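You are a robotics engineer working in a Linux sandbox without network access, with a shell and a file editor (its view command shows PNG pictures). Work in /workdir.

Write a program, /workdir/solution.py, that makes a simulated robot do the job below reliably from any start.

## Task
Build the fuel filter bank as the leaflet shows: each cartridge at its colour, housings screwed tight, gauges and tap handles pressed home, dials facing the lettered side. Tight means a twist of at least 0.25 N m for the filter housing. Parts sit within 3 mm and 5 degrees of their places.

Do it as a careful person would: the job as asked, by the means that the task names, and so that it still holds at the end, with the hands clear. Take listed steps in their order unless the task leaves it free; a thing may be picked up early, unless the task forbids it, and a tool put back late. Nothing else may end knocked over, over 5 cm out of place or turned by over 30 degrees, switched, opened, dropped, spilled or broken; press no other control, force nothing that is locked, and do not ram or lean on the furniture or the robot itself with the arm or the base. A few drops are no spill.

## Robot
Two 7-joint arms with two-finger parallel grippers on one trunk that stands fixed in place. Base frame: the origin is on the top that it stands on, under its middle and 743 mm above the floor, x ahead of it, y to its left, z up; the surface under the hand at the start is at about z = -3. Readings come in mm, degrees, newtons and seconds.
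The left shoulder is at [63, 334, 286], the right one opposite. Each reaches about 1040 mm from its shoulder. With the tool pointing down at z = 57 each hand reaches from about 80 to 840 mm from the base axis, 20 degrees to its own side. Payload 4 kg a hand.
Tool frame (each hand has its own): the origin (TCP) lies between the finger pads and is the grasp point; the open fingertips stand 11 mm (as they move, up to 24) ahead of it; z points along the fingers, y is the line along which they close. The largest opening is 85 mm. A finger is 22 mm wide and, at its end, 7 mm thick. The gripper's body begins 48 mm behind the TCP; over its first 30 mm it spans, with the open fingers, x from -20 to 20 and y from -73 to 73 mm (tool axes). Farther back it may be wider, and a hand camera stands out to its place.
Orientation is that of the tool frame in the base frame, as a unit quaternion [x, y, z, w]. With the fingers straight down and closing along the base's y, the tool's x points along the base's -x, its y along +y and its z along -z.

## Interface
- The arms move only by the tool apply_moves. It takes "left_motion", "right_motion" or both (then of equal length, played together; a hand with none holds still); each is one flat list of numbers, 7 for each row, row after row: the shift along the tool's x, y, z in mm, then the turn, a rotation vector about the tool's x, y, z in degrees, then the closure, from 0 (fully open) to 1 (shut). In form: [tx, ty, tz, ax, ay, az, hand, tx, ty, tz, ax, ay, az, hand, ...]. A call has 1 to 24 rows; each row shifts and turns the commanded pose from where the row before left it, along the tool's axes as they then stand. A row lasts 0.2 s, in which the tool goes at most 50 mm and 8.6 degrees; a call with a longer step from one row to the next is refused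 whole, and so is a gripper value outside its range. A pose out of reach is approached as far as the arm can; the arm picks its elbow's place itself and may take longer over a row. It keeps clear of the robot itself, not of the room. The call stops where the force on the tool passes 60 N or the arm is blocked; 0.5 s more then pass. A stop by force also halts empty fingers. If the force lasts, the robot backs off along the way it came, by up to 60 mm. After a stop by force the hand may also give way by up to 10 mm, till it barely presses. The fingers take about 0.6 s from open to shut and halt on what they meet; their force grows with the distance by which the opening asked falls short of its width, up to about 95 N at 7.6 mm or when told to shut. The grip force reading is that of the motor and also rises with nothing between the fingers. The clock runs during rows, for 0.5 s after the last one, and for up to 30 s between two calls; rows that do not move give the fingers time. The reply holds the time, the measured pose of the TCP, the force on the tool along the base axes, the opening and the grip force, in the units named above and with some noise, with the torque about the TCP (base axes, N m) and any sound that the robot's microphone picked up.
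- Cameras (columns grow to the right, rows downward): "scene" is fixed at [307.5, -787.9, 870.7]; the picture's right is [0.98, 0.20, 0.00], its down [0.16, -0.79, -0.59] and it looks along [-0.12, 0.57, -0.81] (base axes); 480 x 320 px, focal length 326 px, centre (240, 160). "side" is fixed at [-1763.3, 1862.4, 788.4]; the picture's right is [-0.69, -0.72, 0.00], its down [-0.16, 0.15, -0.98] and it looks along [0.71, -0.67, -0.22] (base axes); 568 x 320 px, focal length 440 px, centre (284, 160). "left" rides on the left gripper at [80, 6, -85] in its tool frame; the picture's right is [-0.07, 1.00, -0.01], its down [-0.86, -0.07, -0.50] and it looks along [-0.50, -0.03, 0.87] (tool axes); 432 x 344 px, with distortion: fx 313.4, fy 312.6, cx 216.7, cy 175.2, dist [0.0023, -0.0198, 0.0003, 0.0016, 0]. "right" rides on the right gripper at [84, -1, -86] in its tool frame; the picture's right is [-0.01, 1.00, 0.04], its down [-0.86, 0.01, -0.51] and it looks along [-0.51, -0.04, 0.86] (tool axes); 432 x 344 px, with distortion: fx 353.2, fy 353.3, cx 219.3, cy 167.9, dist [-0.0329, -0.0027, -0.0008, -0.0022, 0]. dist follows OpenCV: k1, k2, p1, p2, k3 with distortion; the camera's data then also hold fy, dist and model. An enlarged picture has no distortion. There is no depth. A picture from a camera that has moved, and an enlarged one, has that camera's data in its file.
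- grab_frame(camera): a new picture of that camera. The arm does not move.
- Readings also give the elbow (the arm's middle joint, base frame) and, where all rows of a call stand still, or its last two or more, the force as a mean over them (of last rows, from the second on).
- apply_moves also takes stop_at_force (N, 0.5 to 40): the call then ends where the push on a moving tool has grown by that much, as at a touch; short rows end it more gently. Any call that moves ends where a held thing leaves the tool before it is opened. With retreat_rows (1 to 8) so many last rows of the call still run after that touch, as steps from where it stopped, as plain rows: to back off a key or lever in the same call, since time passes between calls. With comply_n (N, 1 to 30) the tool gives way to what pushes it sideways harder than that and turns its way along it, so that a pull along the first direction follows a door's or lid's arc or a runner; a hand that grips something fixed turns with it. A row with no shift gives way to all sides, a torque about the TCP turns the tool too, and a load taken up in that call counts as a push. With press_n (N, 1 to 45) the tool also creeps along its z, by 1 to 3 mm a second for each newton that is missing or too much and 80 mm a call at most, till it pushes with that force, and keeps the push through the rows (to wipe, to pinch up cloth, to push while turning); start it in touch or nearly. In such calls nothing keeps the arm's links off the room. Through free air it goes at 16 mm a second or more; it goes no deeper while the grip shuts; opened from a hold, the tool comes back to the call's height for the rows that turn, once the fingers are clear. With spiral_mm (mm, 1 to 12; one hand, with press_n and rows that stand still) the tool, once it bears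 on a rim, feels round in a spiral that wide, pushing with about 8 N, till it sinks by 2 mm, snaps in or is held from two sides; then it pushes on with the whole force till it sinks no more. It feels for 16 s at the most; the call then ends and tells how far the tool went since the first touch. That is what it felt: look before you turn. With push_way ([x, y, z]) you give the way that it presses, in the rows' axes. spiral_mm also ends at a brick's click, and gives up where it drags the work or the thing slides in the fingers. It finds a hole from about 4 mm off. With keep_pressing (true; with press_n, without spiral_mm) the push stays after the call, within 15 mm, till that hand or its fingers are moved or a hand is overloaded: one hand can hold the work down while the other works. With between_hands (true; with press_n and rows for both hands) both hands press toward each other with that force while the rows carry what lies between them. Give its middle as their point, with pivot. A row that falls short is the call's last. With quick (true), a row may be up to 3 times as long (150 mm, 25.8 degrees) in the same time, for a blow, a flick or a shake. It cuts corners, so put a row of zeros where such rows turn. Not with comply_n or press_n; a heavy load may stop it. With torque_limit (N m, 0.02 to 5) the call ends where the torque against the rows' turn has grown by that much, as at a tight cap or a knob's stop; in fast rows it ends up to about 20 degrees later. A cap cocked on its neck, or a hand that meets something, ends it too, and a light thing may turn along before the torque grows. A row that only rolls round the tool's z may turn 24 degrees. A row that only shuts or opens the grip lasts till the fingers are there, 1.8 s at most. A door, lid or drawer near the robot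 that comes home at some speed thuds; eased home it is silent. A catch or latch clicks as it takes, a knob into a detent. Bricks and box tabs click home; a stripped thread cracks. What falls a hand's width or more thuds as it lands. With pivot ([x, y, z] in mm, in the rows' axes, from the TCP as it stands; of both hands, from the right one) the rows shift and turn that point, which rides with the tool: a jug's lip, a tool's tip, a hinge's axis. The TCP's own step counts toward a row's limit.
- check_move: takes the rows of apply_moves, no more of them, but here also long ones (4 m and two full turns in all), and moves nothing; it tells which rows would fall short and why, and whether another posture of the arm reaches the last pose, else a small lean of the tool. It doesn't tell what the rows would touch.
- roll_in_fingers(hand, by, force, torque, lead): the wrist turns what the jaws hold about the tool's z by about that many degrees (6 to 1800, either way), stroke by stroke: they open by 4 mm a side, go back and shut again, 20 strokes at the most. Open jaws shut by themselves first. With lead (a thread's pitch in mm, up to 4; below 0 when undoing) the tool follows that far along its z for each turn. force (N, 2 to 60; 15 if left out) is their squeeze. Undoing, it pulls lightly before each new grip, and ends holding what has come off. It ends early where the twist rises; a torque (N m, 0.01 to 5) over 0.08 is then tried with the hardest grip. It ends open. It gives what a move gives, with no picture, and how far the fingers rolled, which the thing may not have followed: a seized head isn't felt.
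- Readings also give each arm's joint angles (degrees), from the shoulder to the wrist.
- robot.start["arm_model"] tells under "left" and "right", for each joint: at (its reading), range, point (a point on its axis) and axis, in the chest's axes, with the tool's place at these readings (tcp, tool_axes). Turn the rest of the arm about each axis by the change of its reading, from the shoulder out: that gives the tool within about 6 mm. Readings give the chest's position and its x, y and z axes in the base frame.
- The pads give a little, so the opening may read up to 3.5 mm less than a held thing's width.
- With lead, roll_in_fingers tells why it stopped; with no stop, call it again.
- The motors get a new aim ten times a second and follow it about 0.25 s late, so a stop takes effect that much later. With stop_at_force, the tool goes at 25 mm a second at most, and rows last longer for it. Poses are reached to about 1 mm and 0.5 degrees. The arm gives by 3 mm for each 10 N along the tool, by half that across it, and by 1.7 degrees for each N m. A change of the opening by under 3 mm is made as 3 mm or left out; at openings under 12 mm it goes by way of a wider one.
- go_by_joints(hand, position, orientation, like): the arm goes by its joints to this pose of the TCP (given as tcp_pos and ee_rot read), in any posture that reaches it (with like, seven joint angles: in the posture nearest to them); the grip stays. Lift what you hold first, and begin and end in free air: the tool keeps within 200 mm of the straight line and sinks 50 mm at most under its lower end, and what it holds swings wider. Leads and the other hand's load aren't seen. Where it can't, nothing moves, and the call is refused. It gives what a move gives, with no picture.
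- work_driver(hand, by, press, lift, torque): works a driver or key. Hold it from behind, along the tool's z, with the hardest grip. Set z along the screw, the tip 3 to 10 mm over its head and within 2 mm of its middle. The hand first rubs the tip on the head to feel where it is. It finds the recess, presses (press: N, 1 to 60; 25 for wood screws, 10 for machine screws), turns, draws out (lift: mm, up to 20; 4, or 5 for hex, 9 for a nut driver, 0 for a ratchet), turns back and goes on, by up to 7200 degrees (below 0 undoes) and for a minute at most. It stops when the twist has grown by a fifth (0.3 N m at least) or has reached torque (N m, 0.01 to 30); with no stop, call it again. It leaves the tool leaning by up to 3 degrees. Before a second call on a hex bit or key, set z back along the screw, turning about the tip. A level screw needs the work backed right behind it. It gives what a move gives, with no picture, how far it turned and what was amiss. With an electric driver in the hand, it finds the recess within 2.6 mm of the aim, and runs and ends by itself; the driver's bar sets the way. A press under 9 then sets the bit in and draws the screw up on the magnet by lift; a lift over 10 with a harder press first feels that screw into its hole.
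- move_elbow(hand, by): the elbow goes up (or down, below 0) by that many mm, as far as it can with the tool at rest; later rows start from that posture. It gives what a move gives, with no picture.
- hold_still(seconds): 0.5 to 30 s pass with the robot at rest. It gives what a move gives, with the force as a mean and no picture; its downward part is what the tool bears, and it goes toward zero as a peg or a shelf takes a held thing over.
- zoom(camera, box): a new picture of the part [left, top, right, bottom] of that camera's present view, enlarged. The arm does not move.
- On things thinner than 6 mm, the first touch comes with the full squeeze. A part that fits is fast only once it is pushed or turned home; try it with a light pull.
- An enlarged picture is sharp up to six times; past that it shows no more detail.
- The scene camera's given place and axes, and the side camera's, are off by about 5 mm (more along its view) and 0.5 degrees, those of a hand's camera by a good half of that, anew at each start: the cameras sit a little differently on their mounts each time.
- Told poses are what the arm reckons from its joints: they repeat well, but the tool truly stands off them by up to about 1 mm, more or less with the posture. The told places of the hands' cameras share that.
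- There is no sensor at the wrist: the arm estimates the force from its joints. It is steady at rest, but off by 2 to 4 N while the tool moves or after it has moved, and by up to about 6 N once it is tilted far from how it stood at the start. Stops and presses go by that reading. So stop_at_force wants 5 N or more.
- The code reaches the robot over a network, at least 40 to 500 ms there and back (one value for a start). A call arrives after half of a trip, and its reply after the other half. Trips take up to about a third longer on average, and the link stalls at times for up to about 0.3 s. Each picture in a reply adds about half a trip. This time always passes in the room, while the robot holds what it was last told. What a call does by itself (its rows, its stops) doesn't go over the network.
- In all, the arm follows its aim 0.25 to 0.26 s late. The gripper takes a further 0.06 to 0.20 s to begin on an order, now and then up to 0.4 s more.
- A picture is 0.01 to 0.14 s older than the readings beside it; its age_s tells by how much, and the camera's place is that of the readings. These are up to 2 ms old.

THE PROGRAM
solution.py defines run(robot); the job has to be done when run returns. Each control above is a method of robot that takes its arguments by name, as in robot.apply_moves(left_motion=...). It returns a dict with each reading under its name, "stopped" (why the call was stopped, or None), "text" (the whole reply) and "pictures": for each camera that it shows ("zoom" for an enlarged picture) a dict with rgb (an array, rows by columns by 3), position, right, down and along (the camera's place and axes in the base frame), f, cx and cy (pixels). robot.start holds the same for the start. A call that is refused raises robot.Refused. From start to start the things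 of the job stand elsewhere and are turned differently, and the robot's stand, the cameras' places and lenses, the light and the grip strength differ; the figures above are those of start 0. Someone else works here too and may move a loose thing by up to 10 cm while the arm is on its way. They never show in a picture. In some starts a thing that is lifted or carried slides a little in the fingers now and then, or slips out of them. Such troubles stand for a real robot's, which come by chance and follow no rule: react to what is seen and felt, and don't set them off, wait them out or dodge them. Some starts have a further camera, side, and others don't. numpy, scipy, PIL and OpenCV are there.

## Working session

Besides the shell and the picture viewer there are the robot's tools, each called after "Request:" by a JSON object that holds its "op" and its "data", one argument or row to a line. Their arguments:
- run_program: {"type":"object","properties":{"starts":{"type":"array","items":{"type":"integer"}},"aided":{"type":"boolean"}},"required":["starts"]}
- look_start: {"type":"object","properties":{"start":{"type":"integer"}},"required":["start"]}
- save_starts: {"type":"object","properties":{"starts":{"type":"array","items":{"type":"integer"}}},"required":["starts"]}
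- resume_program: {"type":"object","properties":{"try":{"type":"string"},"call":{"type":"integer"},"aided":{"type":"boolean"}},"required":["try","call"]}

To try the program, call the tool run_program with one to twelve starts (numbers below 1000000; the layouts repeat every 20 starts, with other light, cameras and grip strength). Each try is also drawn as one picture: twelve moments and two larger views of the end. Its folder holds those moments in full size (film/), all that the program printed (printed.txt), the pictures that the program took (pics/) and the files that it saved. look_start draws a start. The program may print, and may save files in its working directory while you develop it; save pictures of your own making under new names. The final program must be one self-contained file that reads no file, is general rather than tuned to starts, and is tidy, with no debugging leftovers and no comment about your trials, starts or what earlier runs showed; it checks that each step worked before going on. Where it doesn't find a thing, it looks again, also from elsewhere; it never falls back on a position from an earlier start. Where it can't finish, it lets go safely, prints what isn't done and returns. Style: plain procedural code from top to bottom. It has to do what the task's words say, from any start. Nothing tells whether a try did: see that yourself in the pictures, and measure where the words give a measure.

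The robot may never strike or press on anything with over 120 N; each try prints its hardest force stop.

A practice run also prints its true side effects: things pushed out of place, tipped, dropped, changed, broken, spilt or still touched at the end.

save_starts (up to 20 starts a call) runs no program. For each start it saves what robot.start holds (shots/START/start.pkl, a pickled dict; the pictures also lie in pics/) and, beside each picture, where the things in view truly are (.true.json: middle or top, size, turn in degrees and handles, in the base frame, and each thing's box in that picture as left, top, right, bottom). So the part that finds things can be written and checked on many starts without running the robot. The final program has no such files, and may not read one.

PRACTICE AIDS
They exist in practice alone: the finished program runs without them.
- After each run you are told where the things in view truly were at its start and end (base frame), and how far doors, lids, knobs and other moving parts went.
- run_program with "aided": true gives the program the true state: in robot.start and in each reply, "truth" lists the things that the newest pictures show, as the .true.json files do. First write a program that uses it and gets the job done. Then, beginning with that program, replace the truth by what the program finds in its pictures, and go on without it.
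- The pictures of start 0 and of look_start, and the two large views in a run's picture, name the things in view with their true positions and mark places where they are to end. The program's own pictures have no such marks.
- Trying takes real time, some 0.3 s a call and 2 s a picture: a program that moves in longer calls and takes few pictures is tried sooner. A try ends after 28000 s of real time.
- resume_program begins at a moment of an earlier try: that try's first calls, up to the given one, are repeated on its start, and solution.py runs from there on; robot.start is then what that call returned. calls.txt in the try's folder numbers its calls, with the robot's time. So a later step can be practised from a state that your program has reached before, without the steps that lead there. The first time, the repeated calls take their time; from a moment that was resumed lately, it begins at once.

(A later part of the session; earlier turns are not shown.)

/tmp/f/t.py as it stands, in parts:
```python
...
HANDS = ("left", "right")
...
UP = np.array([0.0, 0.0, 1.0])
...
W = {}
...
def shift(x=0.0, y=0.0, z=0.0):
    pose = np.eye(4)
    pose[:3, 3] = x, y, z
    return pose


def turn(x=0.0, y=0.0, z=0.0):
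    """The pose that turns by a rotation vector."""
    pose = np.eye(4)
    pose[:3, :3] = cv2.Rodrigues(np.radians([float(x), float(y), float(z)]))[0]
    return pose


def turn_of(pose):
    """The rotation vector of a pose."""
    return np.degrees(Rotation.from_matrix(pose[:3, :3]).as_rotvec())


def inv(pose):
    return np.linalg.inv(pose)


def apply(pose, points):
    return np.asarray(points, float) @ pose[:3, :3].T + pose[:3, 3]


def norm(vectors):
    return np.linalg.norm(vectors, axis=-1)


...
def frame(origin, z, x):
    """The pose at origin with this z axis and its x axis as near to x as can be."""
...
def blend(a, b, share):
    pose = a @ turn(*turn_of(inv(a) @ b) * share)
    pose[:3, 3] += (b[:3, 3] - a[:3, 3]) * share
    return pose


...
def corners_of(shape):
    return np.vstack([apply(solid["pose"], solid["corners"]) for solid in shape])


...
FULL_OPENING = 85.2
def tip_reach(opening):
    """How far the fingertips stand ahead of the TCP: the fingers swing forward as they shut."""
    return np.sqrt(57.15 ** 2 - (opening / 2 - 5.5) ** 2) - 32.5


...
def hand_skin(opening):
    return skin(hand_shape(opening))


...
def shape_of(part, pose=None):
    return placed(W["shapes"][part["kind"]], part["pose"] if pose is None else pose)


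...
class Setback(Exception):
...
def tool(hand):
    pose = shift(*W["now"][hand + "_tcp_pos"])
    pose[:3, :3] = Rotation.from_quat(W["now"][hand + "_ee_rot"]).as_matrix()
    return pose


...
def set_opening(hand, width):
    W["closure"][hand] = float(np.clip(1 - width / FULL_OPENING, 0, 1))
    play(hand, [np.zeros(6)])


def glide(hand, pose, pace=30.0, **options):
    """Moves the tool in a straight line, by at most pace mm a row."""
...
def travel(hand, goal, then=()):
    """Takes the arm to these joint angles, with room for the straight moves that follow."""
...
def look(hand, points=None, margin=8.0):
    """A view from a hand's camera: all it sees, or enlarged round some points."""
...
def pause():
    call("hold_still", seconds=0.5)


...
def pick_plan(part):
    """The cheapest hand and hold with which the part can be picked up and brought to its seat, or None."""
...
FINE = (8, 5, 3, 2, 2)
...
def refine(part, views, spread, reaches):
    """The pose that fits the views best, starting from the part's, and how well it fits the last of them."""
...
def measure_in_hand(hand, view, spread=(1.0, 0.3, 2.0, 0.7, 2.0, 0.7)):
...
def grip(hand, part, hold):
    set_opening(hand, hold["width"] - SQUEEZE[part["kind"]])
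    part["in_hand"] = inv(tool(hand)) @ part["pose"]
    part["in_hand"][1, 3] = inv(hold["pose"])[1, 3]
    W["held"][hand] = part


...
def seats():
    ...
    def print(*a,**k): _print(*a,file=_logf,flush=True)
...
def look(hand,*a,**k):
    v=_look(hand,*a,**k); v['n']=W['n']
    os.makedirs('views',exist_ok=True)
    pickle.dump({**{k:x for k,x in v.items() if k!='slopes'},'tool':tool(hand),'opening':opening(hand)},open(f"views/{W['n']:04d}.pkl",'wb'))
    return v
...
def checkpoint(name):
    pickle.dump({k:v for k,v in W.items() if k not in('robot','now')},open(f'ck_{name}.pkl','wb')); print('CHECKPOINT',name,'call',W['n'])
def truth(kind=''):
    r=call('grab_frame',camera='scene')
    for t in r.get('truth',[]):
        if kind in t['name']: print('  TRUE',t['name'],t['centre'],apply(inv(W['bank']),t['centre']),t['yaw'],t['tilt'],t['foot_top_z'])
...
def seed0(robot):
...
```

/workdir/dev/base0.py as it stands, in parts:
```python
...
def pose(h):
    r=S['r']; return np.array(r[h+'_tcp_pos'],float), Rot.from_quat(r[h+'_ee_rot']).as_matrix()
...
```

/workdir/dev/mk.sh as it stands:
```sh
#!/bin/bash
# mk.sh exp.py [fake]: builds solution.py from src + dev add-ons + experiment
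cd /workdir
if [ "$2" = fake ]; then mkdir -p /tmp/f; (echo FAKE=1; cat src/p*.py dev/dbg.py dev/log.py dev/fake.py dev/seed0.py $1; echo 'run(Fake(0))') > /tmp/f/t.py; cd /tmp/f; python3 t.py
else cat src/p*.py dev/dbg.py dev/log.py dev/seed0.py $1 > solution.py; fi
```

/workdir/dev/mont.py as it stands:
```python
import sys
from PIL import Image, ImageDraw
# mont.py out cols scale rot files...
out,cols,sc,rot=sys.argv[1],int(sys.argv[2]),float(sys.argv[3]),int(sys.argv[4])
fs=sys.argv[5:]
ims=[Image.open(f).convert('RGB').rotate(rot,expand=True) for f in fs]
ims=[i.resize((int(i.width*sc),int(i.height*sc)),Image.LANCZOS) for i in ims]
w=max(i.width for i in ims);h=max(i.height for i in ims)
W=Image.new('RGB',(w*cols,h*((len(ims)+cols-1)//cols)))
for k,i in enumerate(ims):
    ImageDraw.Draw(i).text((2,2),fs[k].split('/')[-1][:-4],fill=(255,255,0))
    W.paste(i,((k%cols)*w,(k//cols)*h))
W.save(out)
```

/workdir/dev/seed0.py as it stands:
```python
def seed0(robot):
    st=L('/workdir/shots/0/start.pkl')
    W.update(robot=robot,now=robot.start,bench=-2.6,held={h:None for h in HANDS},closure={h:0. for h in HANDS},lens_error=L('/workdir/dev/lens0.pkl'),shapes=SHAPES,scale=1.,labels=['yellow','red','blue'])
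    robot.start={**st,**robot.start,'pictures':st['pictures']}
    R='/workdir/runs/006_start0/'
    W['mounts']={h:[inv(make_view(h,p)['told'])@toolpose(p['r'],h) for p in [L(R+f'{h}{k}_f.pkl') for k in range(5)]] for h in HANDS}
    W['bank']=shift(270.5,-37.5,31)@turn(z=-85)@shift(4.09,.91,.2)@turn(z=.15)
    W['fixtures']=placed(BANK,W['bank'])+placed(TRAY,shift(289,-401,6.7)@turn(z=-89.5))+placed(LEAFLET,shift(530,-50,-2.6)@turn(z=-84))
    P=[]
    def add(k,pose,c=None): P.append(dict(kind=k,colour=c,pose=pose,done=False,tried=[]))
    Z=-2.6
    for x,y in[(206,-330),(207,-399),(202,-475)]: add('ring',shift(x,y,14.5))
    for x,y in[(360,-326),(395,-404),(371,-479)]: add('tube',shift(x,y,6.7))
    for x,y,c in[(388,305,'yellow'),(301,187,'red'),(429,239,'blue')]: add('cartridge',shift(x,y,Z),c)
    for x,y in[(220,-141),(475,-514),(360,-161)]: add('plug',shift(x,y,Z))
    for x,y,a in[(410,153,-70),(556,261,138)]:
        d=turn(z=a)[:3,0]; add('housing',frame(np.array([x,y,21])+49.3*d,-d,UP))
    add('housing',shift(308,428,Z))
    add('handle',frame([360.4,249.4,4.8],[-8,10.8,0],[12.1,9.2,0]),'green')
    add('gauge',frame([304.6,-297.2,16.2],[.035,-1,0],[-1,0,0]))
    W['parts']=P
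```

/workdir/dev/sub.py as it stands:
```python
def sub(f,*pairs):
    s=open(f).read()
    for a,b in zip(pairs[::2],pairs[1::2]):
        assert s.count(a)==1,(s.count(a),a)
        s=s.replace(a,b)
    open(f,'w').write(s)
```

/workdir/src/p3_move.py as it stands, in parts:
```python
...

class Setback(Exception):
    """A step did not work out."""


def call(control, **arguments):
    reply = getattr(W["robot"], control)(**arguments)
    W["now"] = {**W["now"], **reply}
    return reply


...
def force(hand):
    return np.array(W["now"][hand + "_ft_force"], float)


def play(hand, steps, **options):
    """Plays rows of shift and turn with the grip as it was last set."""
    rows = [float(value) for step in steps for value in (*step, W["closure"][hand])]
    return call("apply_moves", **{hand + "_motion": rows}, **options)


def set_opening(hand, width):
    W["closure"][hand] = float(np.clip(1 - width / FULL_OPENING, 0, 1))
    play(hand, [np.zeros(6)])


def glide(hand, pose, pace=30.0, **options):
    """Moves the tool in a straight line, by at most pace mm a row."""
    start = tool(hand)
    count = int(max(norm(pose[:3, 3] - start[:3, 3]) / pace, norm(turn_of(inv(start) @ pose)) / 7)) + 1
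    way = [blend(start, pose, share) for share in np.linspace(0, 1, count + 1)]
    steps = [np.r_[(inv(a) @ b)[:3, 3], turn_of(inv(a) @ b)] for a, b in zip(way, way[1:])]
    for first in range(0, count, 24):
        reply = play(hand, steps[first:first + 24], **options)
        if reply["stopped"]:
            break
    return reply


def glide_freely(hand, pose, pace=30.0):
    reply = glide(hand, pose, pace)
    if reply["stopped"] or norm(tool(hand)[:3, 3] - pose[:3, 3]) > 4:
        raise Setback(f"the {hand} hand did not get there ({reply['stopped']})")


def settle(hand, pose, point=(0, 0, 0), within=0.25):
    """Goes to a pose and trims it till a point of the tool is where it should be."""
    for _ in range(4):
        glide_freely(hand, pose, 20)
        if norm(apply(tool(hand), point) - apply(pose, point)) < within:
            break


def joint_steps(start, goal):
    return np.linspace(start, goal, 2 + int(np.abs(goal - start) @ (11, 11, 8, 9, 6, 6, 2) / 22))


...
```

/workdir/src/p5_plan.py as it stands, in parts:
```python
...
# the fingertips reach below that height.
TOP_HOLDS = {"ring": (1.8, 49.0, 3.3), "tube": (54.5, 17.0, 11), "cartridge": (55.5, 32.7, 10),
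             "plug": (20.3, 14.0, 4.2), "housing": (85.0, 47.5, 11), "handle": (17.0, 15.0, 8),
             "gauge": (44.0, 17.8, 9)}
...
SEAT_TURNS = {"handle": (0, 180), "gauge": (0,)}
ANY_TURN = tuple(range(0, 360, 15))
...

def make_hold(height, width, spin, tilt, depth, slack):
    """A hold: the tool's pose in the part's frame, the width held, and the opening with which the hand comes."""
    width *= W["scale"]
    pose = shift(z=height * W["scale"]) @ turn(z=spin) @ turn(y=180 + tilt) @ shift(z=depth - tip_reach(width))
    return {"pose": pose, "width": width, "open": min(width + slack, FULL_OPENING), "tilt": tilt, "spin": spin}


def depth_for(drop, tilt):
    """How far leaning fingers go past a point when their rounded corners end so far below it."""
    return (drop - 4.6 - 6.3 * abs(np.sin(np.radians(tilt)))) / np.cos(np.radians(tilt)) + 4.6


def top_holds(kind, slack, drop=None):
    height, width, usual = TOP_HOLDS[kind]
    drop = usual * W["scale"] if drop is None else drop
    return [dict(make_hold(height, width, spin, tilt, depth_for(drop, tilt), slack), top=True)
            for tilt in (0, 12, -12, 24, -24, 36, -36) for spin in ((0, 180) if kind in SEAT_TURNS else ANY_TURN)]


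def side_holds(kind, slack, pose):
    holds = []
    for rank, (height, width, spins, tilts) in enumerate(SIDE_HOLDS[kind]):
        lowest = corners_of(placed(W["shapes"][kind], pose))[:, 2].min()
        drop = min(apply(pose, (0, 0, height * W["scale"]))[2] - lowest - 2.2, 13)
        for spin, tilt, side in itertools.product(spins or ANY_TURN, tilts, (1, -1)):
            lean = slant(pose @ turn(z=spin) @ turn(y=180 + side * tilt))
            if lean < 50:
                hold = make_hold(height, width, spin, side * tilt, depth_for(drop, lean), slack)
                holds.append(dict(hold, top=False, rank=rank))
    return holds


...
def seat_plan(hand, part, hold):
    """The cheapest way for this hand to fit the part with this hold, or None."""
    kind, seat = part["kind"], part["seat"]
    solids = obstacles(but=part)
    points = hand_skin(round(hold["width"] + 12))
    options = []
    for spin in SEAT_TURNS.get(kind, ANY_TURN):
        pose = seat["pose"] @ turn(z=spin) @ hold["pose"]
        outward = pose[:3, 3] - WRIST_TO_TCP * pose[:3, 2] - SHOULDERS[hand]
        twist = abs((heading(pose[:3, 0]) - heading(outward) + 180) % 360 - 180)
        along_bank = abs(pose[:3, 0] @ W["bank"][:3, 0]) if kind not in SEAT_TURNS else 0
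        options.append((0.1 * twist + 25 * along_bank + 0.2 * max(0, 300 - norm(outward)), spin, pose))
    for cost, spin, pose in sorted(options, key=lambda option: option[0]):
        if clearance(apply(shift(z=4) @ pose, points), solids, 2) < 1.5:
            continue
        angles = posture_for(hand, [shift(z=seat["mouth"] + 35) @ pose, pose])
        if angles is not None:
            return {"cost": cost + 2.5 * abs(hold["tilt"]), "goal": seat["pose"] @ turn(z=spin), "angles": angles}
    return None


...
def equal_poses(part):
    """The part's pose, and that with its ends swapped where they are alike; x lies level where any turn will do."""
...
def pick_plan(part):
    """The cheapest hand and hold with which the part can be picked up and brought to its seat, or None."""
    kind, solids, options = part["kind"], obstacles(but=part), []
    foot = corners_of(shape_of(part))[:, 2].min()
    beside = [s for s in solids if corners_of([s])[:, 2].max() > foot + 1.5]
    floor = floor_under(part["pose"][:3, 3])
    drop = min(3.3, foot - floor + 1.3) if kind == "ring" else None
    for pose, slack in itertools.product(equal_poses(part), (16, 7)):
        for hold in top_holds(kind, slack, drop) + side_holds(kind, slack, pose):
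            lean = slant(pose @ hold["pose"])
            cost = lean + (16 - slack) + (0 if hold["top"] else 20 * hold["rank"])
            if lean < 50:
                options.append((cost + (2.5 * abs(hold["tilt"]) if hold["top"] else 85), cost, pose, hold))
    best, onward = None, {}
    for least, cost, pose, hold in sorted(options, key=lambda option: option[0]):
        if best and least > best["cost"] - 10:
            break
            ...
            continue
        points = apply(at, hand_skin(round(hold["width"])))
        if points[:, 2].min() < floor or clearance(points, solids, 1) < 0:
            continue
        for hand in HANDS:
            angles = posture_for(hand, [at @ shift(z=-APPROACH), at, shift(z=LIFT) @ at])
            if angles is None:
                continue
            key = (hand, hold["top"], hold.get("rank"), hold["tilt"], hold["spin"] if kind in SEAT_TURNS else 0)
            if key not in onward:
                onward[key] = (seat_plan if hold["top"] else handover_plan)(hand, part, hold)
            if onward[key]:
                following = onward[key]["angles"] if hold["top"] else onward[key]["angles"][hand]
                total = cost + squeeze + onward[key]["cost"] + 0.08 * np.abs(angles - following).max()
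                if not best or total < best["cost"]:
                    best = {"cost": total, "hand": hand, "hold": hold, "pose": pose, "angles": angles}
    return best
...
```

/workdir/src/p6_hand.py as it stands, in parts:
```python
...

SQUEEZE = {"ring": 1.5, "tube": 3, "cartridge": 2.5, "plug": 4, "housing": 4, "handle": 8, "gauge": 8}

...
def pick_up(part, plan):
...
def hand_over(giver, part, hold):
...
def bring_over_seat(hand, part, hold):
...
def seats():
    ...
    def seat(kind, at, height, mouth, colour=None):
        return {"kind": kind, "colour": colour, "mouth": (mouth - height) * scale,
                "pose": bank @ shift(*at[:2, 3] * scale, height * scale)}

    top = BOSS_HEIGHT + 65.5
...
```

```bash
cd /workdir && grep "STOP" runs/008_start0/log.txt | cut -c100-900; cd runs/008_start0/fits; python3 /workdir/dev/mont.py /workdir/v/a.png 3 1 0 0005_* 0017_*inhand* 0276_* 0289_047* 0298_* 0268_*
```

```text
24] w13.7 g30.3 STOP stopped in row 4 (left hand): the force on the tool changed by as much as was asked; the commanded pose now lies on the row's line, as far along as the tool got stopped in row 4 (left hand): the force on the tool changed by as much as was asked; the commanded pose now lies on the row's line, as far along as the tool got
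```

View /workdir/v/a.png

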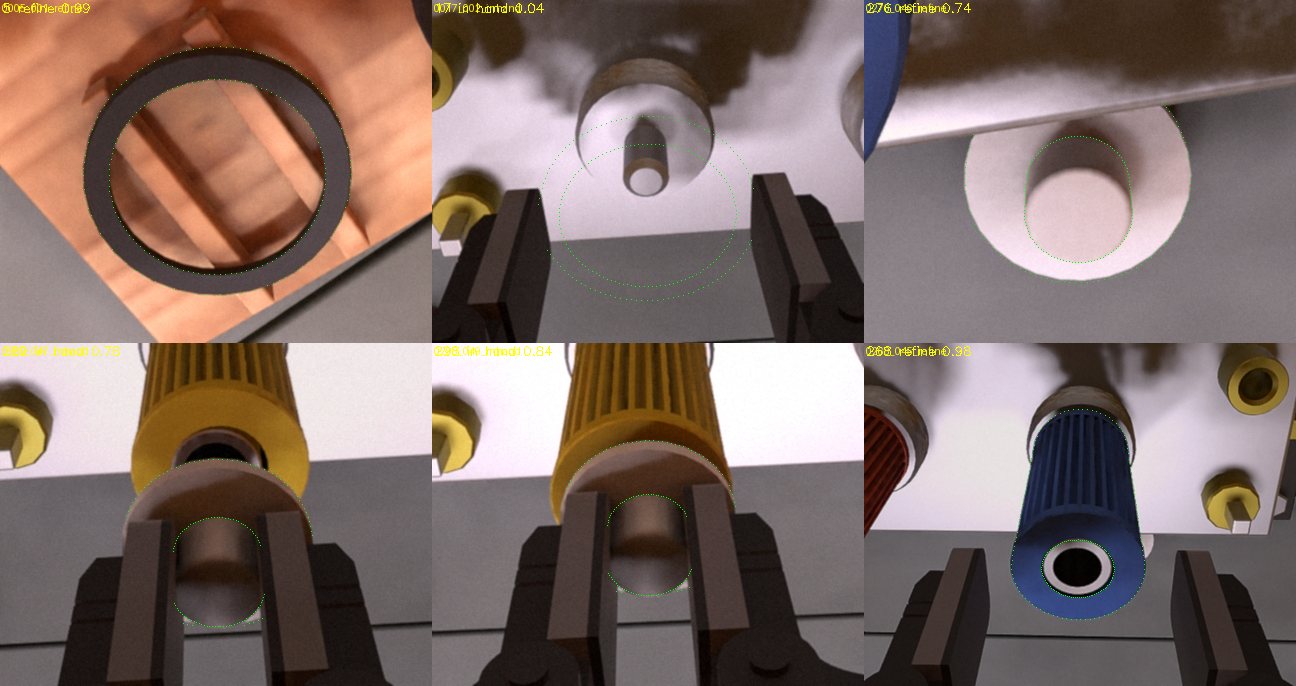

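```bash
cd /workdir && cat > dev/e3.py <<'EOF'
def settle(hand,pose,point=(0,0,0),within=.3):
    for _ in range(3):
        glide(hand,pose,20); pause()
        print('    err',apply(tool(hand),point)-apply(pose,point))
        if norm(apply(tool(hand),point)-apply(pose,point))<within: break
def run(robot):
    seed0(robot); S=seats(); P=W['parts']
    hand='left'; part=P[0]; part['seat']=S[0][0]; plan=pick_plan(part); hold=plan['hold']; part['pose']=plan['pose']
    travel(hand, plan["angles"], [part["pose"] @ hold["pose"]]); pause()
    part["pose"], share = refine(part, [look(hand, corners_of(shape_of(part)))], (3, 3, 0.7, .3,.3,.01), (20, 12) + FINE)
    set_opening(hand,60); settle(hand,part['pose']@hold['pose'])
    for w in (46,43,40):
        set_opening(hand,w); pause(); refine(part,[look(hand,corners_of(shape_of(part)))],(1,1,1,1,1,.01),FINE)
    grip(hand,part,dict(hold,width=41.5))
    glide(hand,shift(z=20)@tool(hand),10); pause(); measure_in_hand(hand,look(hand,corners_of(shape_of(part,tool(hand)@part['in_hand']))))
    truth('ring')
    for w in (43,46):
        set_opening(hand,w); pause(); measure_in_hand(hand,look(hand,corners_of(shape_of(part,tool(hand)@part['in_hand']))))
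    truth('ring'); W['held'][hand]=None
    set_opening(hand,85); glide(hand,shift(z=80)@tool(hand))
    part=P[1]; part['seat']=S[0][1]
    at=part['pose']@turn(z=180)@shift(y=-20.9,z=.4+tip_reach(7))@turn(y=180)
    if at[0,0]*tool(hand)[0,0]+at[1,0]*tool(hand)[1,0]<0: at=part['pose']@turn(z=180)@inv(part['pose'])@at
    rel=inv(part['pose'])@at
    glide(hand,shift(z=60)@at); pause()
    part["pose"], share = refine(part, [look(hand, corners_of(shape_of(part)))], (3, 3, 0.7, .3,.3,.01), (20, 12) + FINE)
    set_opening(hand,15); settle(hand,shift(z=10)@part['pose']@rel); settle(hand,part['pose']@rel)
    refine(part,[look(hand,corners_of(shape_of(part)))],(1,1,1,1,1,.01),FINE)
    set_opening(hand,4); pause(); refine(part,[look(hand,corners_of(shape_of(part)))],(1,1,1,1,1,.01),FINE)
    part['in_hand']=inv(tool(hand))@part['pose']; W['held'][hand]=part
    glide(hand,shift(z=60)@tool(hand),10); pause(); measure_in_hand(hand,look(hand,corners_of(shape_of(part,tool(hand)@part['in_hand']))),(2,2,2,4,4,1))
    truth('ring'); checkpoint('a')
EOF
dev/mk.sh dev/e3.py
```

```text
(no output)
```

Request:
{"op": "run_program", "data": {
  "starts": [0],
  "aided": true
}}

```text
start 0: the program ran to its end; ended at 63 s after 58 calls; force stops 0; side effects: fb seal1 is still touched; picture: runs/009_start0/film.png
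truly, at the start (base frame, mm): seal ring middle [206.0, -330.0, 16.0], turned 70.0 degrees; core tube middle [360.0, -326.0, 39.0], turned -168.0 degrees; coarse cartridge middle [388.0, 305.0, 30.0], turned 51.0 degrees; end plug middle [220.0, -141.0, 10.0], turned -14.0 degrees; seal ring middle [207.0, -399.0, 16.0], turned 102.0 degrees; core tube middle [395.0, -404.0, 39.0], turned 104.0 degrees; medium cartridge middle [301.0, 187.0, 30.0], turned -146.0 degrees; end plug middle [475.0, -514.0, 10.0], turned 169.0 degrees; seal ring middle [202.0, -475.0, 16.0], turned 94.0 degrees; core tube middle [371.0, -479.0, 39.0], turned -7.0 degrees; fine cartridge middle [429.0, 239.0, 30.0], turned 20.0 degrees; end plug middle [360.0, -161.0, 10.0], turned -41.0 degrees; filter housing middle [308.0, 428.0, 47.0], turned -115.0 degrees; filter housing middle [556.0, 261.0, 21.0], turned 138.0 degrees; filter housing middle [410.0, 153.0, 21.0], turned -70.0 degrees; pressure gauge middle [305.0, -328.0, 16.0], turned 2.0 degrees
truly, at the end (base frame, mm): seal ring middle [207.0, -331.0, 16.0], turned 75.0 degrees; core tube middle [361.0, -326.0, 39.0], turned -169.0 degrees; coarse cartridge middle [388.0, 305.0, 30.0], turned 51.0 degrees; end plug middle [220.0, -141.0, 10.0], turned -14.0 degrees; seal ring middle [208.0, -397.0, 77.0], turned 103.0 degrees; core tube middle [395.0, -404.0, 39.0], turned 104.0 degrees; medium cartridge middle [301.0, 187.0, 30.0], turned -146.0 degrees; end plug middle [475.0, -514.0, 10.0], turned 169.0 degrees; seal ring middle [202.0, -473.0, 16.0], turned 93.0 degrees; core tube middle [371.0, -478.0, 39.0], turned -7.0 degrees; fine cartridge middle [429.0, 239.0, 30.0], turned 20.0 degrees; end plug middle [360.0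, -161.0, 10.0], turned -41.0 degrees; filter housing middle [308.0, 428.0, 47.0], turned -115.0 degrees; filter housing middle [556.0, 261.0, 21.0], turned 138.0 degrees; filter housing middle [410.0, 153.0, 21.0], turned -70.0 degrees; pressure gauge middle [306.0, -327.0, 16.0], turned 2.0 degrees
```

```bash
cd /workdir && cut -c1-150 runs/009_start0/log.txt | grep -v hold_; cd runs/009_start0/fits; python3 /workdir/dev/mont.py /workdir/v/a.png 4 0.9 0 $(ls | tail -n +2)
```

```text
   #1 t5.5 go_by r  p[61.5, -526.5, 399.8] F[0.5, 0.9, -0.4] M[0.1, -0.06, 0.1] w85.2 g0.0  
   #2 t15.6 go_by l  p[206.1, -329.3, 93.8] F[0.2, 0.5, 0.6] M[0.19, 0.12, 0.22] w85.2 g0.1  
  FIT refine [ 0.01 -0.44  0.03 -0.06 -0.05  0.  ] [0.99]
   #5 t18.1 apply l  p[206.3, -329.4, 94.1] F[0.3, 0.5, 0.6] M[0.19, 0.13, 0.21] w60.4 g0.1  
   #6 t19.4 apply l  p[205.8, -331.3, 34.6] F[0.3, 1.5, 0.2] M[-0.09, 0.0, -0.01] w60.4 g0.1  
    err [-0.19 -0.48  0.27]
   #8 t21.2 apply l  p[206.2, -330.8, 34.7] F[1.7, 2.2, 0.7] M[-0.28, 0.28, 0.31] w60.4 g0.0  
    err [ 0.21 -0.38  0.17]
   #10 t23.0 apply l  p[206.2, -330.8, 34.6] F[1.7, 2.1, 0.7] M[-0.25, 0.28, 0.31] w60.4 g0.1  
    err [ 0.21 -0.38  0.17]
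   #12 t25.0 apply l  p[205.7, -330.1, 35.2] F[1.1, 1.7, 1.7] M[-0.17, 0.5, 0.16] w46.8 g0.7  
  FIT refine [-0.1   0.28 -1.25  0.13 -0.04  0.  ] [0.62]
   #15 t27.4 apply l  p[206.0, -330.3, 36.2] F[1.7, 2.1, 3.7] M[-0.25, 0.37, 0.01] w43.2 g2.2  
  FIT refine [0.19 0.13 0.32 0.13 0.37 0.  ] [0.24]
   #18 t29.6 apply l  p[206.3, -330.9, 36.8] F[0.8, 0.4, 4.0] M[0.02, 0.26, 0.09] w40.0 g2.1  
  FIT refine [-0.23 -0.13  0.94  0.27  0.53 -0.  ] [0.37]
   #21 t31.7 apply l  p[206.5, -330.7, 36.8] F[0.7, 0.7, 3.4] M[0.11, 0.19, 0.08] w40.4 g2.0  
   #22 t32.8 apply l  p[205.6, -330.2, 54.3] F[1.4, 0.8, 0.3] M[0.03, 0.3, 0.04] w39.6 g0.6  
  FIT in hand [ 0.19 -0.05  1.39  0.09 -0.    0.01] [0.25]
  TRUE seal ring [207.0, -331.0, 16.0] [282.52 -90.49 -15.2 ] 75.0 0 [14.0, 18.0]
  TRUE seal ring [208.0, -398.0, 16.0] [349.34 -95.51 -15.2 ] 102.0 0 [14.0, 18.0]
  TRUE seal ring [202.0, -473.0, 16.0] [ 423.5  -108.21  -15.2 ] 93.0 0 [14.0, 18.0]
   #26 t35.4 apply l  p[205.6, -330.3, 53.9] F[1.5, 0.7, 0.4] M[0.04, 0.29, 0.09] w42.8 g0.2  
  FIT in hand [ 0.23 -0.22  1.22  0.15  0.84 -0.  ] [0.13]
   #29 t37.5 apply l  p[205.6, -330.3, 53.8] F[1.5, 0.7, 0.4] M[0.06, 0.3, 0.09] w45.6 g0.0  
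  FIT in hand [ 0.76 -0.12  1.05  0.15 -0.02  0.01] [0.22]
  TRUE seal ring [207.0, -331.0, 16.0] [282.52 -90.49 -15.2 ] 75.0 0 [14.0, 18.0]
  TRUE seal ring [208.0, -398.0, 16.0] [349.34 -95.51 -15.2 ] 102.0 0 [14.0, 18.0]
  TRUE seal ring [202.0, -473.0, 16.0] [ 423.5  -108.21  -15.2 ] 93.0 0 [14.0, 18.0]
   #33 t40.0 apply l  p[205.6, -330.3, 53.8] F[1.5, 0.7, 0.4] M[0.04, 0.28, 0.09] w85.2 g0.1  
   #34 t41.2 apply l  p[206.1, -329.0, 133.9] F[0.9, 1.7, -0.1] M[0.23, 0.35, 0.15] w85.2 g0.1  
   #35 t42.7 apply l  p[206.8, -378.5, 99.5] F[1.7, -0.1, 1.2] M[0.01, 0.43, 0.27] w85.2 g0.1  
  FIT refine [ 0.62  1.14 -0.03  0.   -0.06 -0.  ] [0.97]
   #38 t45.4 apply l  p[206.8, -378.7, 99.9] F[1.9, 0.8, 0.8] M[0.02, 0.45, 0.24] w15.1 g0.1  
   #39 t46.6 apply l  p[207.2, -377.0, 50.5] F[1.7, 0.6, -0.2] M[-0.09, 0.27, 0.07] w15.1 g0.1  
    err [-0.3  -0.34  0.71]
   #41 t48.4 apply l  p[207.9, -377.2, 49.2] F[0.4, -0.5, 0.6] M[0.19, 0.17, 0.12] w15.1 g0.1  
    err [ 0.6  -0.14 -0.19]
   #43 t50.4 apply l  p[207.5, -377.0, 49.6] F[0.3, 0.6, -0.5] M[0.05, 0.19, 0.14] w15.1 g0.0  
    err [-0.4   0.06 -0.29]
   #45 t52.4 apply l  p[207.6, -376.2, 39.7] F[-0.8, 0.5, 0.1] M[0.04, 0.06, 0.18] w15.1 g0.1  
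    err [-0.5   0.46  0.31]
   #47 t54.2 apply l  p[207.9, -377.6, 39.5] F[-0.2, 1.7, -1.1] M[-0.19, 0.17, 0.03] w15.1 g0.1  
    err [ 0.6  -0.44 -0.29]
   #49 t56.1 apply l  p[208.2, -377.4, 39.3] F[-0.1, 1.7, -1.0] M[-0.22, 0.19, 0.03] w15.1 g0.1  
    err [ 0.6  -0.44 -0.29]
  FIT refine [-0.27 -0.21 -0.09 -0.01 -0.19  0.  ] [0.95]
   #52 t58.3 apply l  p[208.1, -377.4, 39.2] F[-0.1, 1.6, -0.9] M[-0.2, 0.17, 0.04] w7.2 g82.7  
  FIT refine [ 0.28 -0.06 -0.14 -0.2  -0.03  0.  ] [0.92]
   #55 t61.7 apply l  p[207.5, -377.0, 99.6] F[0.2, 0.6, 1.0] M[-0.06, 0.01, 0.1] w7.2 g83.7  
  FIT in hand [ 0.4   0.02  0.41 -0.27 -0.61 -0.03] [0.91]
  TRUE seal ring [207.0, -331.0, 16.0] [282.52 -90.49 -15.2 ] 75.0 0 [14.0, 18.0]
  TRUE seal ring [208.0, -397.0, 77.0] [348.35 -95.42  45.8 ] 103.0 0 [75.0, 79.0]
  TRUE seal ring [202.0, -473.0, 16.0] [ 423.5  -108.21  -15.2 ] 93.0 0 [14.0, 18.0]
CHECKPOINT a call 58
```

View /workdir/v/a.png

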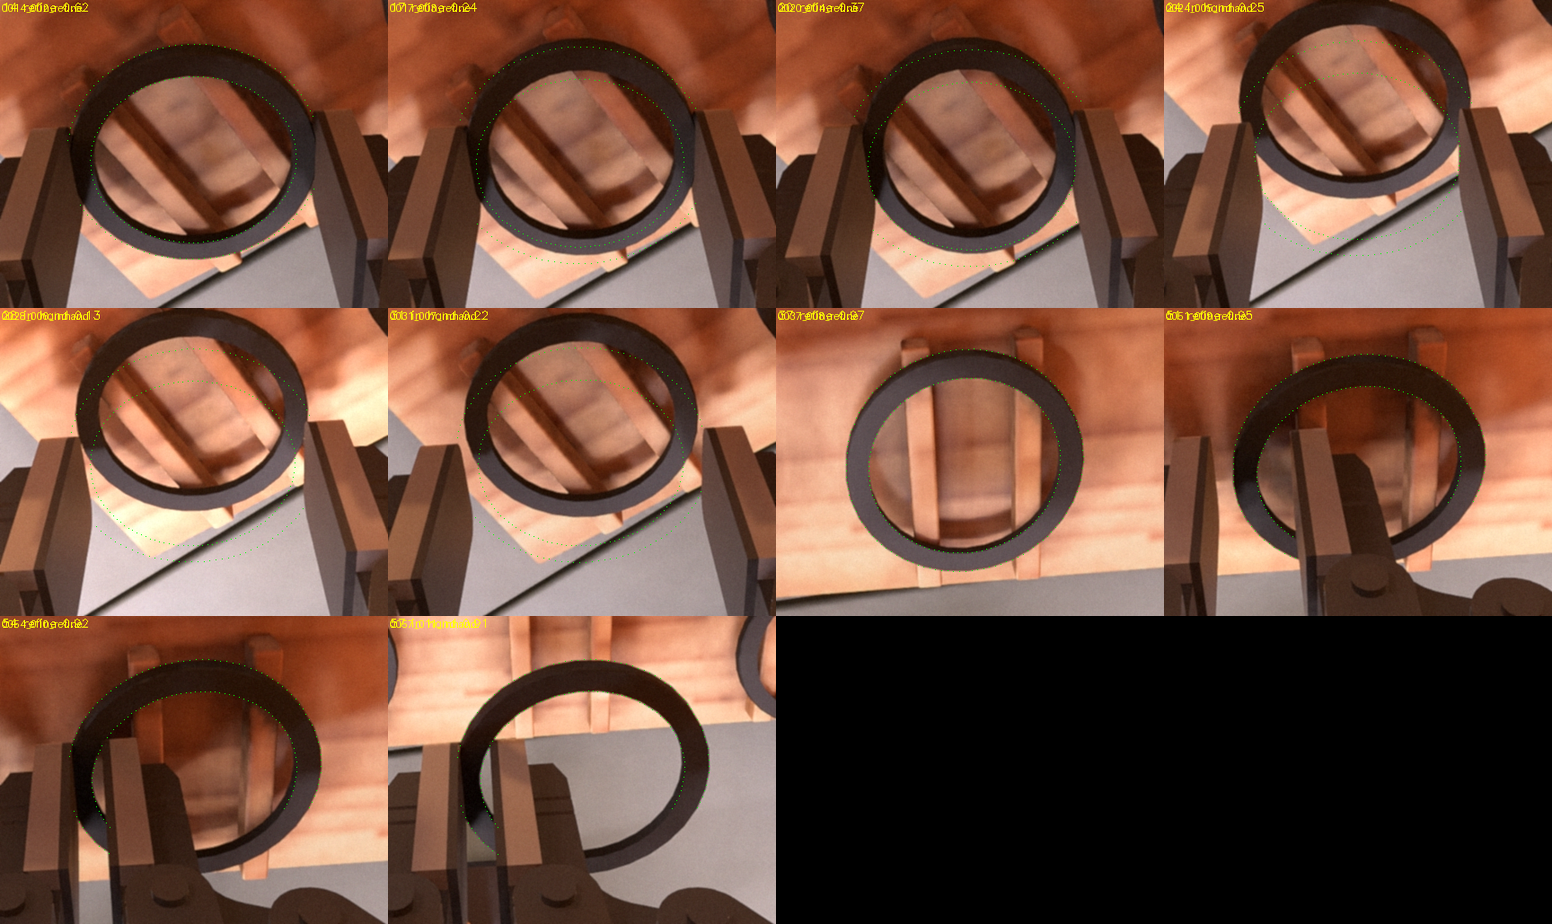

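```bash
cd /workdir
cat > /tmp/ed.py <<'EOF'
exec(open('dev/sub.py').read())
s=open('src/p3_move.py').read()
a=s.index('def play('); b=s.index('def joint_steps')
s=s[:a]+'''def play(hand, steps, **options):
    """Plays rows of shift and turn with the grip as it was last set."""
    rows = [float(value) for step in steps for value in (*step, W["closure"][hand])]
    return call("apply_moves", **{hand + "_motion": rows}, **options)


def set_opening(hand, width):
    closure = float(np.clip(1 - width / FULL_OPENING, 0, 1))
    if closure != W["closure"][hand]:
        W["closure"][hand] = closure
        play(hand, [STILL])


def glide(hand, pose, pace=30.0, **options):
    """Moves the tool in a straight line, by at most pace mm a row. Tells why it was stopped, if it was."""
    start = W["aim"][hand]
    count = int(max(norm(pose[:3, 3] - start[:3, 3]) / pace, norm(turn_of(inv(start) @ pose)) / 7)) + 1
    way = [blend(start, pose, share) for share in np.linspace(0, 1, count + 1)]
    steps = [np.r_[(inv(a) @ b)[:3, 3], turn_of(inv(a) @ b)] for a, b in zip(way, way[1:])]
    for first in range(0, count, 24):
        stopped = play(hand, steps[first:first + 24], **options)["stopped"]
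        if stopped:
            break
    W["aim"][hand] = tool(hand) if stopped else pose
    return stopped


def glide_freely(hand, pose, pace=30.0, within=2.0):
    """Moves the tool through free air, and makes up for what it falls short."""
    for _ in range(3):
        stopped = glide(hand, pose, pace)
        if stopped:
            raise Setback(f"the {hand} arm was stopped ({stopped})")
        if within < 2:
            pause()
        miss = inv(pose) @ tool(hand)
        if max(norm(miss[:3, 3]), norm(turn_of(miss))) < within:
            return
        W["aim"][hand] = blend(pose, tool(hand), 1 if norm(miss[:3, 3]) > 2 else 0.7)
    if norm(miss[:3, 3]) > 3:
        raise Setback(f"the {hand} hand did not get there")


def settle(hand, pose):
    glide_freely(hand, pose, 15, within=0.6)


'''+s[b:]
s=s.replace('''class Setback(''','''STILL = np.zeros(6)


class Setback(''')
s=s.replace('''        if reply["stopped"]:
            raise Setback(f"the {hand} arm was stopped ({reply['stopped']})")


def make_room''','''        W["aim"][hand] = tool(hand) if reply["stopped"] else pose
        if reply["stopped"]:
            raise Setback(f"the {hand} arm was stopped ({reply['stopped']})")


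def make_room''')
open('src/p3_move.py','w').write(s)
sub('src/p5_plan.py','"ring": (1.8, 49.0, 3.3)','"ring": (1.8, 7.0, 1.4)',
'''def top_holds(kind, slack, drop=None):
    height, width, usual = TOP_HOLDS[kind]
    drop = usual * W["scale"] if drop is None else drop
    return [dict(make_hold(height, width, spin, tilt, depth_for(drop, tilt), slack), top=True)
            for tilt in (0, 12, -12, 24, -24, 36, -36) for spin in ((0, 180) if kind in SEAT_TURNS else ANY_TURN)]
''','''def top_holds(kind, slack):
    """A ring is pinched by its wall. Leaning fingers take a low part with their lower corners."""
    height, width, drop = TOP_HOLDS[kind]
    holds = []
    for tilt, spin, wall in itertools.product((0, 12, -12, 24, -24, 36, -36),
                                              (0, 180) if kind in SEAT_TURNS else ANY_TURN,
                                              (-21, 21) if kind == "ring" else (0,)):
        point = (-0.24 * tilt if drop < 5 else 0, wall * W["scale"], height * W["scale"])
        holds.append(dict(make_hold(point, width, spin, tilt, depth_for(drop * W["scale"], tilt), slack), top=True))
    return holds
''',
'def make_hold(height, width,','def make_hold(point, width,',
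'pose = shift(z=height * W["scale"]) @ turn(z=spin) @ turn(y=180 + tilt)','pose = turn(z=spin) @ shift(*point) @ turn(y=180 + tilt)',
'hold = make_hold(height, width, spin, side * tilt,','hold = make_hold((0, 0, height * W["scale"]), width, spin, side * tilt,',
'''    drop = min(3.3, foot - floor + 1.3) if kind == "ring" else None
''','',
'itertools.product(equal_poses(part), (16, 7))','itertools.product(equal_poses(part), (9,) if kind == "ring" else (16, 7))',
'top_holds(kind, slack, drop) +','top_holds(kind, slack) +',
'pose = seat["pose"] @ turn(z=spin) @ hold["pose"]','pose = shift(z=seat["let_go"]) @ seat["pose"] @ turn(z=spin) @ hold["pose"]',
'key = (hand, hold["top"], hold.get("rank"), hold["tilt"], hold["spin"] if kind in SEAT_TURNS else 0)',
'key = (hand, *inv(hold["pose"])[:3, 1 if kind in SEAT_TURNS else 2:].round(2).flat)')
sub('src/p6_hand.py','"ring": 1.5,','"ring": 5,',
'''"mouth": (mouth - height) * scale,
''','''"mouth": (mouth - height) * scale,
                "let_go": mouth * scale - 5 if kind == "ring" else 0.0,
''')
sub('dev/seed0.py',"    R='/workdir","    W['aim']={h:tool(h) for h in HANDS}\n    R='/workdir")
EOF
python3 /tmp/ed.py
cat > dev/e1.py <<'EOF'
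def press(hand,f,n=8,**k):
    play(hand,[STILL]*n,press_n=f,**k); W['aim'][hand]=tool(hand)
def see(hand,part):
    pause(); refine(part,[look(hand,corners_of(shape_of(part)),15)],(.5,.5,3,1,1,2),FINE); truth({'ring':'seal','handle':'tap'}.get(part['kind'],part['kind']))
def run(robot):
    seed0(robot); S=seats(); P=W['parts']
    for part,seat in [(P[i],S[i//3][i%3]) for i in (0,1,2,3,6,9,12)]+[(P[15],S[5][1]),(P[16],S[6][1])]:
        part['seat']=seat; t=time.process_time(); plan=pick_plan(part); hand,hold=plan['hand'],plan['hold']; k=part['kind']
        print('PART',k,hand,plan['cost'],{a:b for a,b in hold.items() if a!='pose'},time.process_time()-t)
        pick_up(part,plan)
        if not hold['top']: hand,hold=hand_over(hand,part,hold)
        goal=bring_over_seat(hand,part,hold)@inv(part['in_hand']); m=seat['mouth'] if k!='housing' else 14.1-3.6
        print('goal',goal[:3,3],'mouth',m)
        W['x']=(hand,hold,goal,m); checkpoint(k)
        left=lambda: print('left',tool(hand)[:3,3]-goal[:3,3])
        if k=='ring':
            settle(hand,shift(z=seat['let_go'])@goal); left(); set_opening(hand,13)
        else:
            if k=='housing': settle(hand,shift(z=seat['mouth']+3)@goal)
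            settle(hand,shift(z=m+3)@goal)
            glide(hand,shift(z=m-6)@goal,1.2,stop_at_force=8) or glide(hand,shift(z=-1.5)@goal,3,stop_at_force=8); left()
            for f in ((25,45) if k in('handle','gauge','plug') else (8,) if k=='housing' else ()):
                press(hand,f if k=='plug' else min(f,32),5); left()
            measure_in_hand(hand,look(hand,corners_of(shape_of(part,tool(hand)@part['in_hand'])),15))
            if k=='housing':
                truth(k); checkpoint('screw')
                call('roll_in_fingers',hand=hand,by=1440,force=20,torque=.35,lead=2); left(); W['aim'][hand]=tool(hand)
            set_opening(hand,hold['width']+12)
        W['held'][hand]=None; part['pose']=seat['pose']; part['done']=True
        glide_freely(hand,tool(hand)@shift(z=-50)); set_opening(hand,85.2); see(hand,part)
        if k in('plug','handle','gauge'):
            top=corners_of(shape_of(part))[:,2].max()
            at=frame([*seat['pose'][:2,3],top+tip_reach(0)],-UP,tool(hand)[:3,0]); set_opening(hand,0)
            settle(hand,shift(z=16)@at); glide(hand,shift(z=-6)@at,2,stop_at_force=8); print('top',tool(hand)[:3,3]-at[:3,3])
            press(hand,45); print('top',tool(hand)[:3,3]-at[:3,3]); glide_freely(hand,shift(z=40)@at); set_opening(hand,85.2); see(hand,part)
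        checkpoint(k+'_done')
EOF
dev/mk.sh dev/e1.py fake | grep -E "PART|Error|Setback|line"; dev/mk.sh dev/e1.py
```

```text
Traceback (most recent call last):
  File "/tmp/f/t.py", line 1218, in <module>
    run(Fake(0))
    ~~~^^^^^^^^^
  File "/tmp/f/t.py", line 1189, in run
    part['seat']=seat; t=time.process_time(); plan=pick_plan(part); hand,hold=plan['hand'],plan['hold']; k=part['kind']
                                                                              ~~~~^^^^^^^^
TypeError: 'NoneType' object is not subscriptable
```

```bash
cd /workdir && python3 - <<'EOF'
exec(open('dev/sub.py').read())
sub('src/p5_plan.py','(9,) if kind','(6,) if kind','hand_skin(round(hold["width"] + 12))','hand_skin(round(min(hold["open"], hold["width"] + 12)))')
EOF
dev/mk.sh dev/e1.py fake | grep -E "PART|Error|Setback|line"; dev/mk.sh dev/e1.py
```

```text
PART ring left 21.34962269167763 {'width': 7.0, 'open': 13.0, 'tilt': 0, 'spin': 195, 'top': True} 0.45078527599999996
PART ring left 62.980234258426144 {'width': 7.0, 'open': 13.0, 'tilt': -12, 'spin': 225, 'top': True} 1.2704549980000002
PART ring right 61.68120437161217 {'width': 7.0, 'open': 13.0, 'tilt': -12, 'spin': 135, 'top': True} 0.6100614699999998
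PART tube right 10.345199334503205 {'width': 17.0, 'open': 33.0, 'tilt': 0, 'spin': 180, 'top': True} 0.3853768459999998
PART cartridge left 10.11573957445788 {'width': 32.7, 'open': 48.7, 'tilt': 0, 'spin': 270, 'top': True} 0.4020267999999998
PART plug left 32.50072000876776 {'width': 14.0, 'open': 30.0, 'tilt': 0, 'spin': 180, 'top': True} 0.21356666400000002
PART housing left 97.15701907830532 {'width': 47.0, 'open': 63.0, 'tilt': -90, 'spin': 270, 'top': False, 'rank': 0} 0.3249593399999995
PART handle right 121.02021008392387 {'width': 42.4, 'open': 58.4, 'tilt': 90, 'spin': 270, 'top': False, 'rank': 0} 0.43817666700000046
PART gauge left 137.7516030946015 {'width': 15.8, 'open': 31.8, 'tilt': -90, 'spin': 90, 'top': False, 'rank': 1} 0.5565505689999988
```

Request:
{"op": "run_program", "data": {
  "starts": [0],
  "aided": true
}}

```text
start 0: the program ran to its end; ended at 519 s after 310 calls; force stops 0; side effects: none; picture: runs/010_start0/film.png
truly, at the start (base frame, mm): seal ring middle [206.0, -330.0, 16.0], turned 70.0 degrees; core tube middle [360.0, -326.0, 39.0], turned -168.0 degrees; coarse cartridge middle [388.0, 305.0, 30.0], turned 51.0 degrees; end plug middle [220.0, -141.0, 10.0], turned -14.0 degrees; seal ring middle [207.0, -399.0, 16.0], turned 102.0 degrees; core tube middle [395.0, -404.0, 39.0], turned 104.0 degrees; medium cartridge middle [301.0, 187.0, 30.0], turned -146.0 degrees; end plug middle [475.0, -514.0, 10.0], turned 169.0 degrees; seal ring middle [202.0, -475.0, 16.0], turned 94.0 degrees; core tube middle [371.0, -479.0, 39.0], turned -7.0 degrees; fine cartridge middle [429.0, 239.0, 30.0], turned 20.0 degrees; end plug middle [360.0, -161.0, 10.0], turned -41.0 degrees; filter housing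 middle [308.0, 428.0, 47.0], turned -115.0 degrees; filter housing middle [556.0, 261.0, 21.0], turned 138.0 degrees; filter housing middle [410.0, 153.0, 21.0], turned -70.0 degrees; pressure gauge middle [305.0, -328.0, 16.0], turned 2.0 degrees
truly, at the end (base frame, mm): coarse cartridge middle [265.0, 34.0, 78.0], turned -31.0 degrees; core tube middle [395.0, -404.0, 39.0], turned 105.0 degrees; end plug middle [475.0, -514.0, 10.0], turned 169.0 degrees; seal ring middle [278.0, -118.0, 33.0], turned 137.0 degrees; core tube middle [371.0, -479.0, 39.0], turned -7.0 degrees; fine cartridge middle [429.0, 239.0, 30.0], turned 20.0 degrees; end plug middle [360.0, -161.0, 10.0], turned -41.0 degrees; filter housing middle [308.0, 428.0, 47.0], turned -115.0 degrees; filter housing middle [556.0, 261.0, 21.0], turned 138.0 degrees; filter housing middle [265.0, 34.0, 86.0], turned 125.0 degrees; pressure gauge middle [308.0, -172.0, 65.0], turned 95.0 degrees; red tap handle middle [135.0, 136.0, 5.0], turned 124.0 degrees; pressure gauge middle [554.0, -369.0, 7.0], turned -139.0 degrees; filter parts board middle [289.0, -401.0, 10.0], turned -89.0 degrees; filter leaflet middle [617.0, -46.0, 122.0], turned -84.0 degrees
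```

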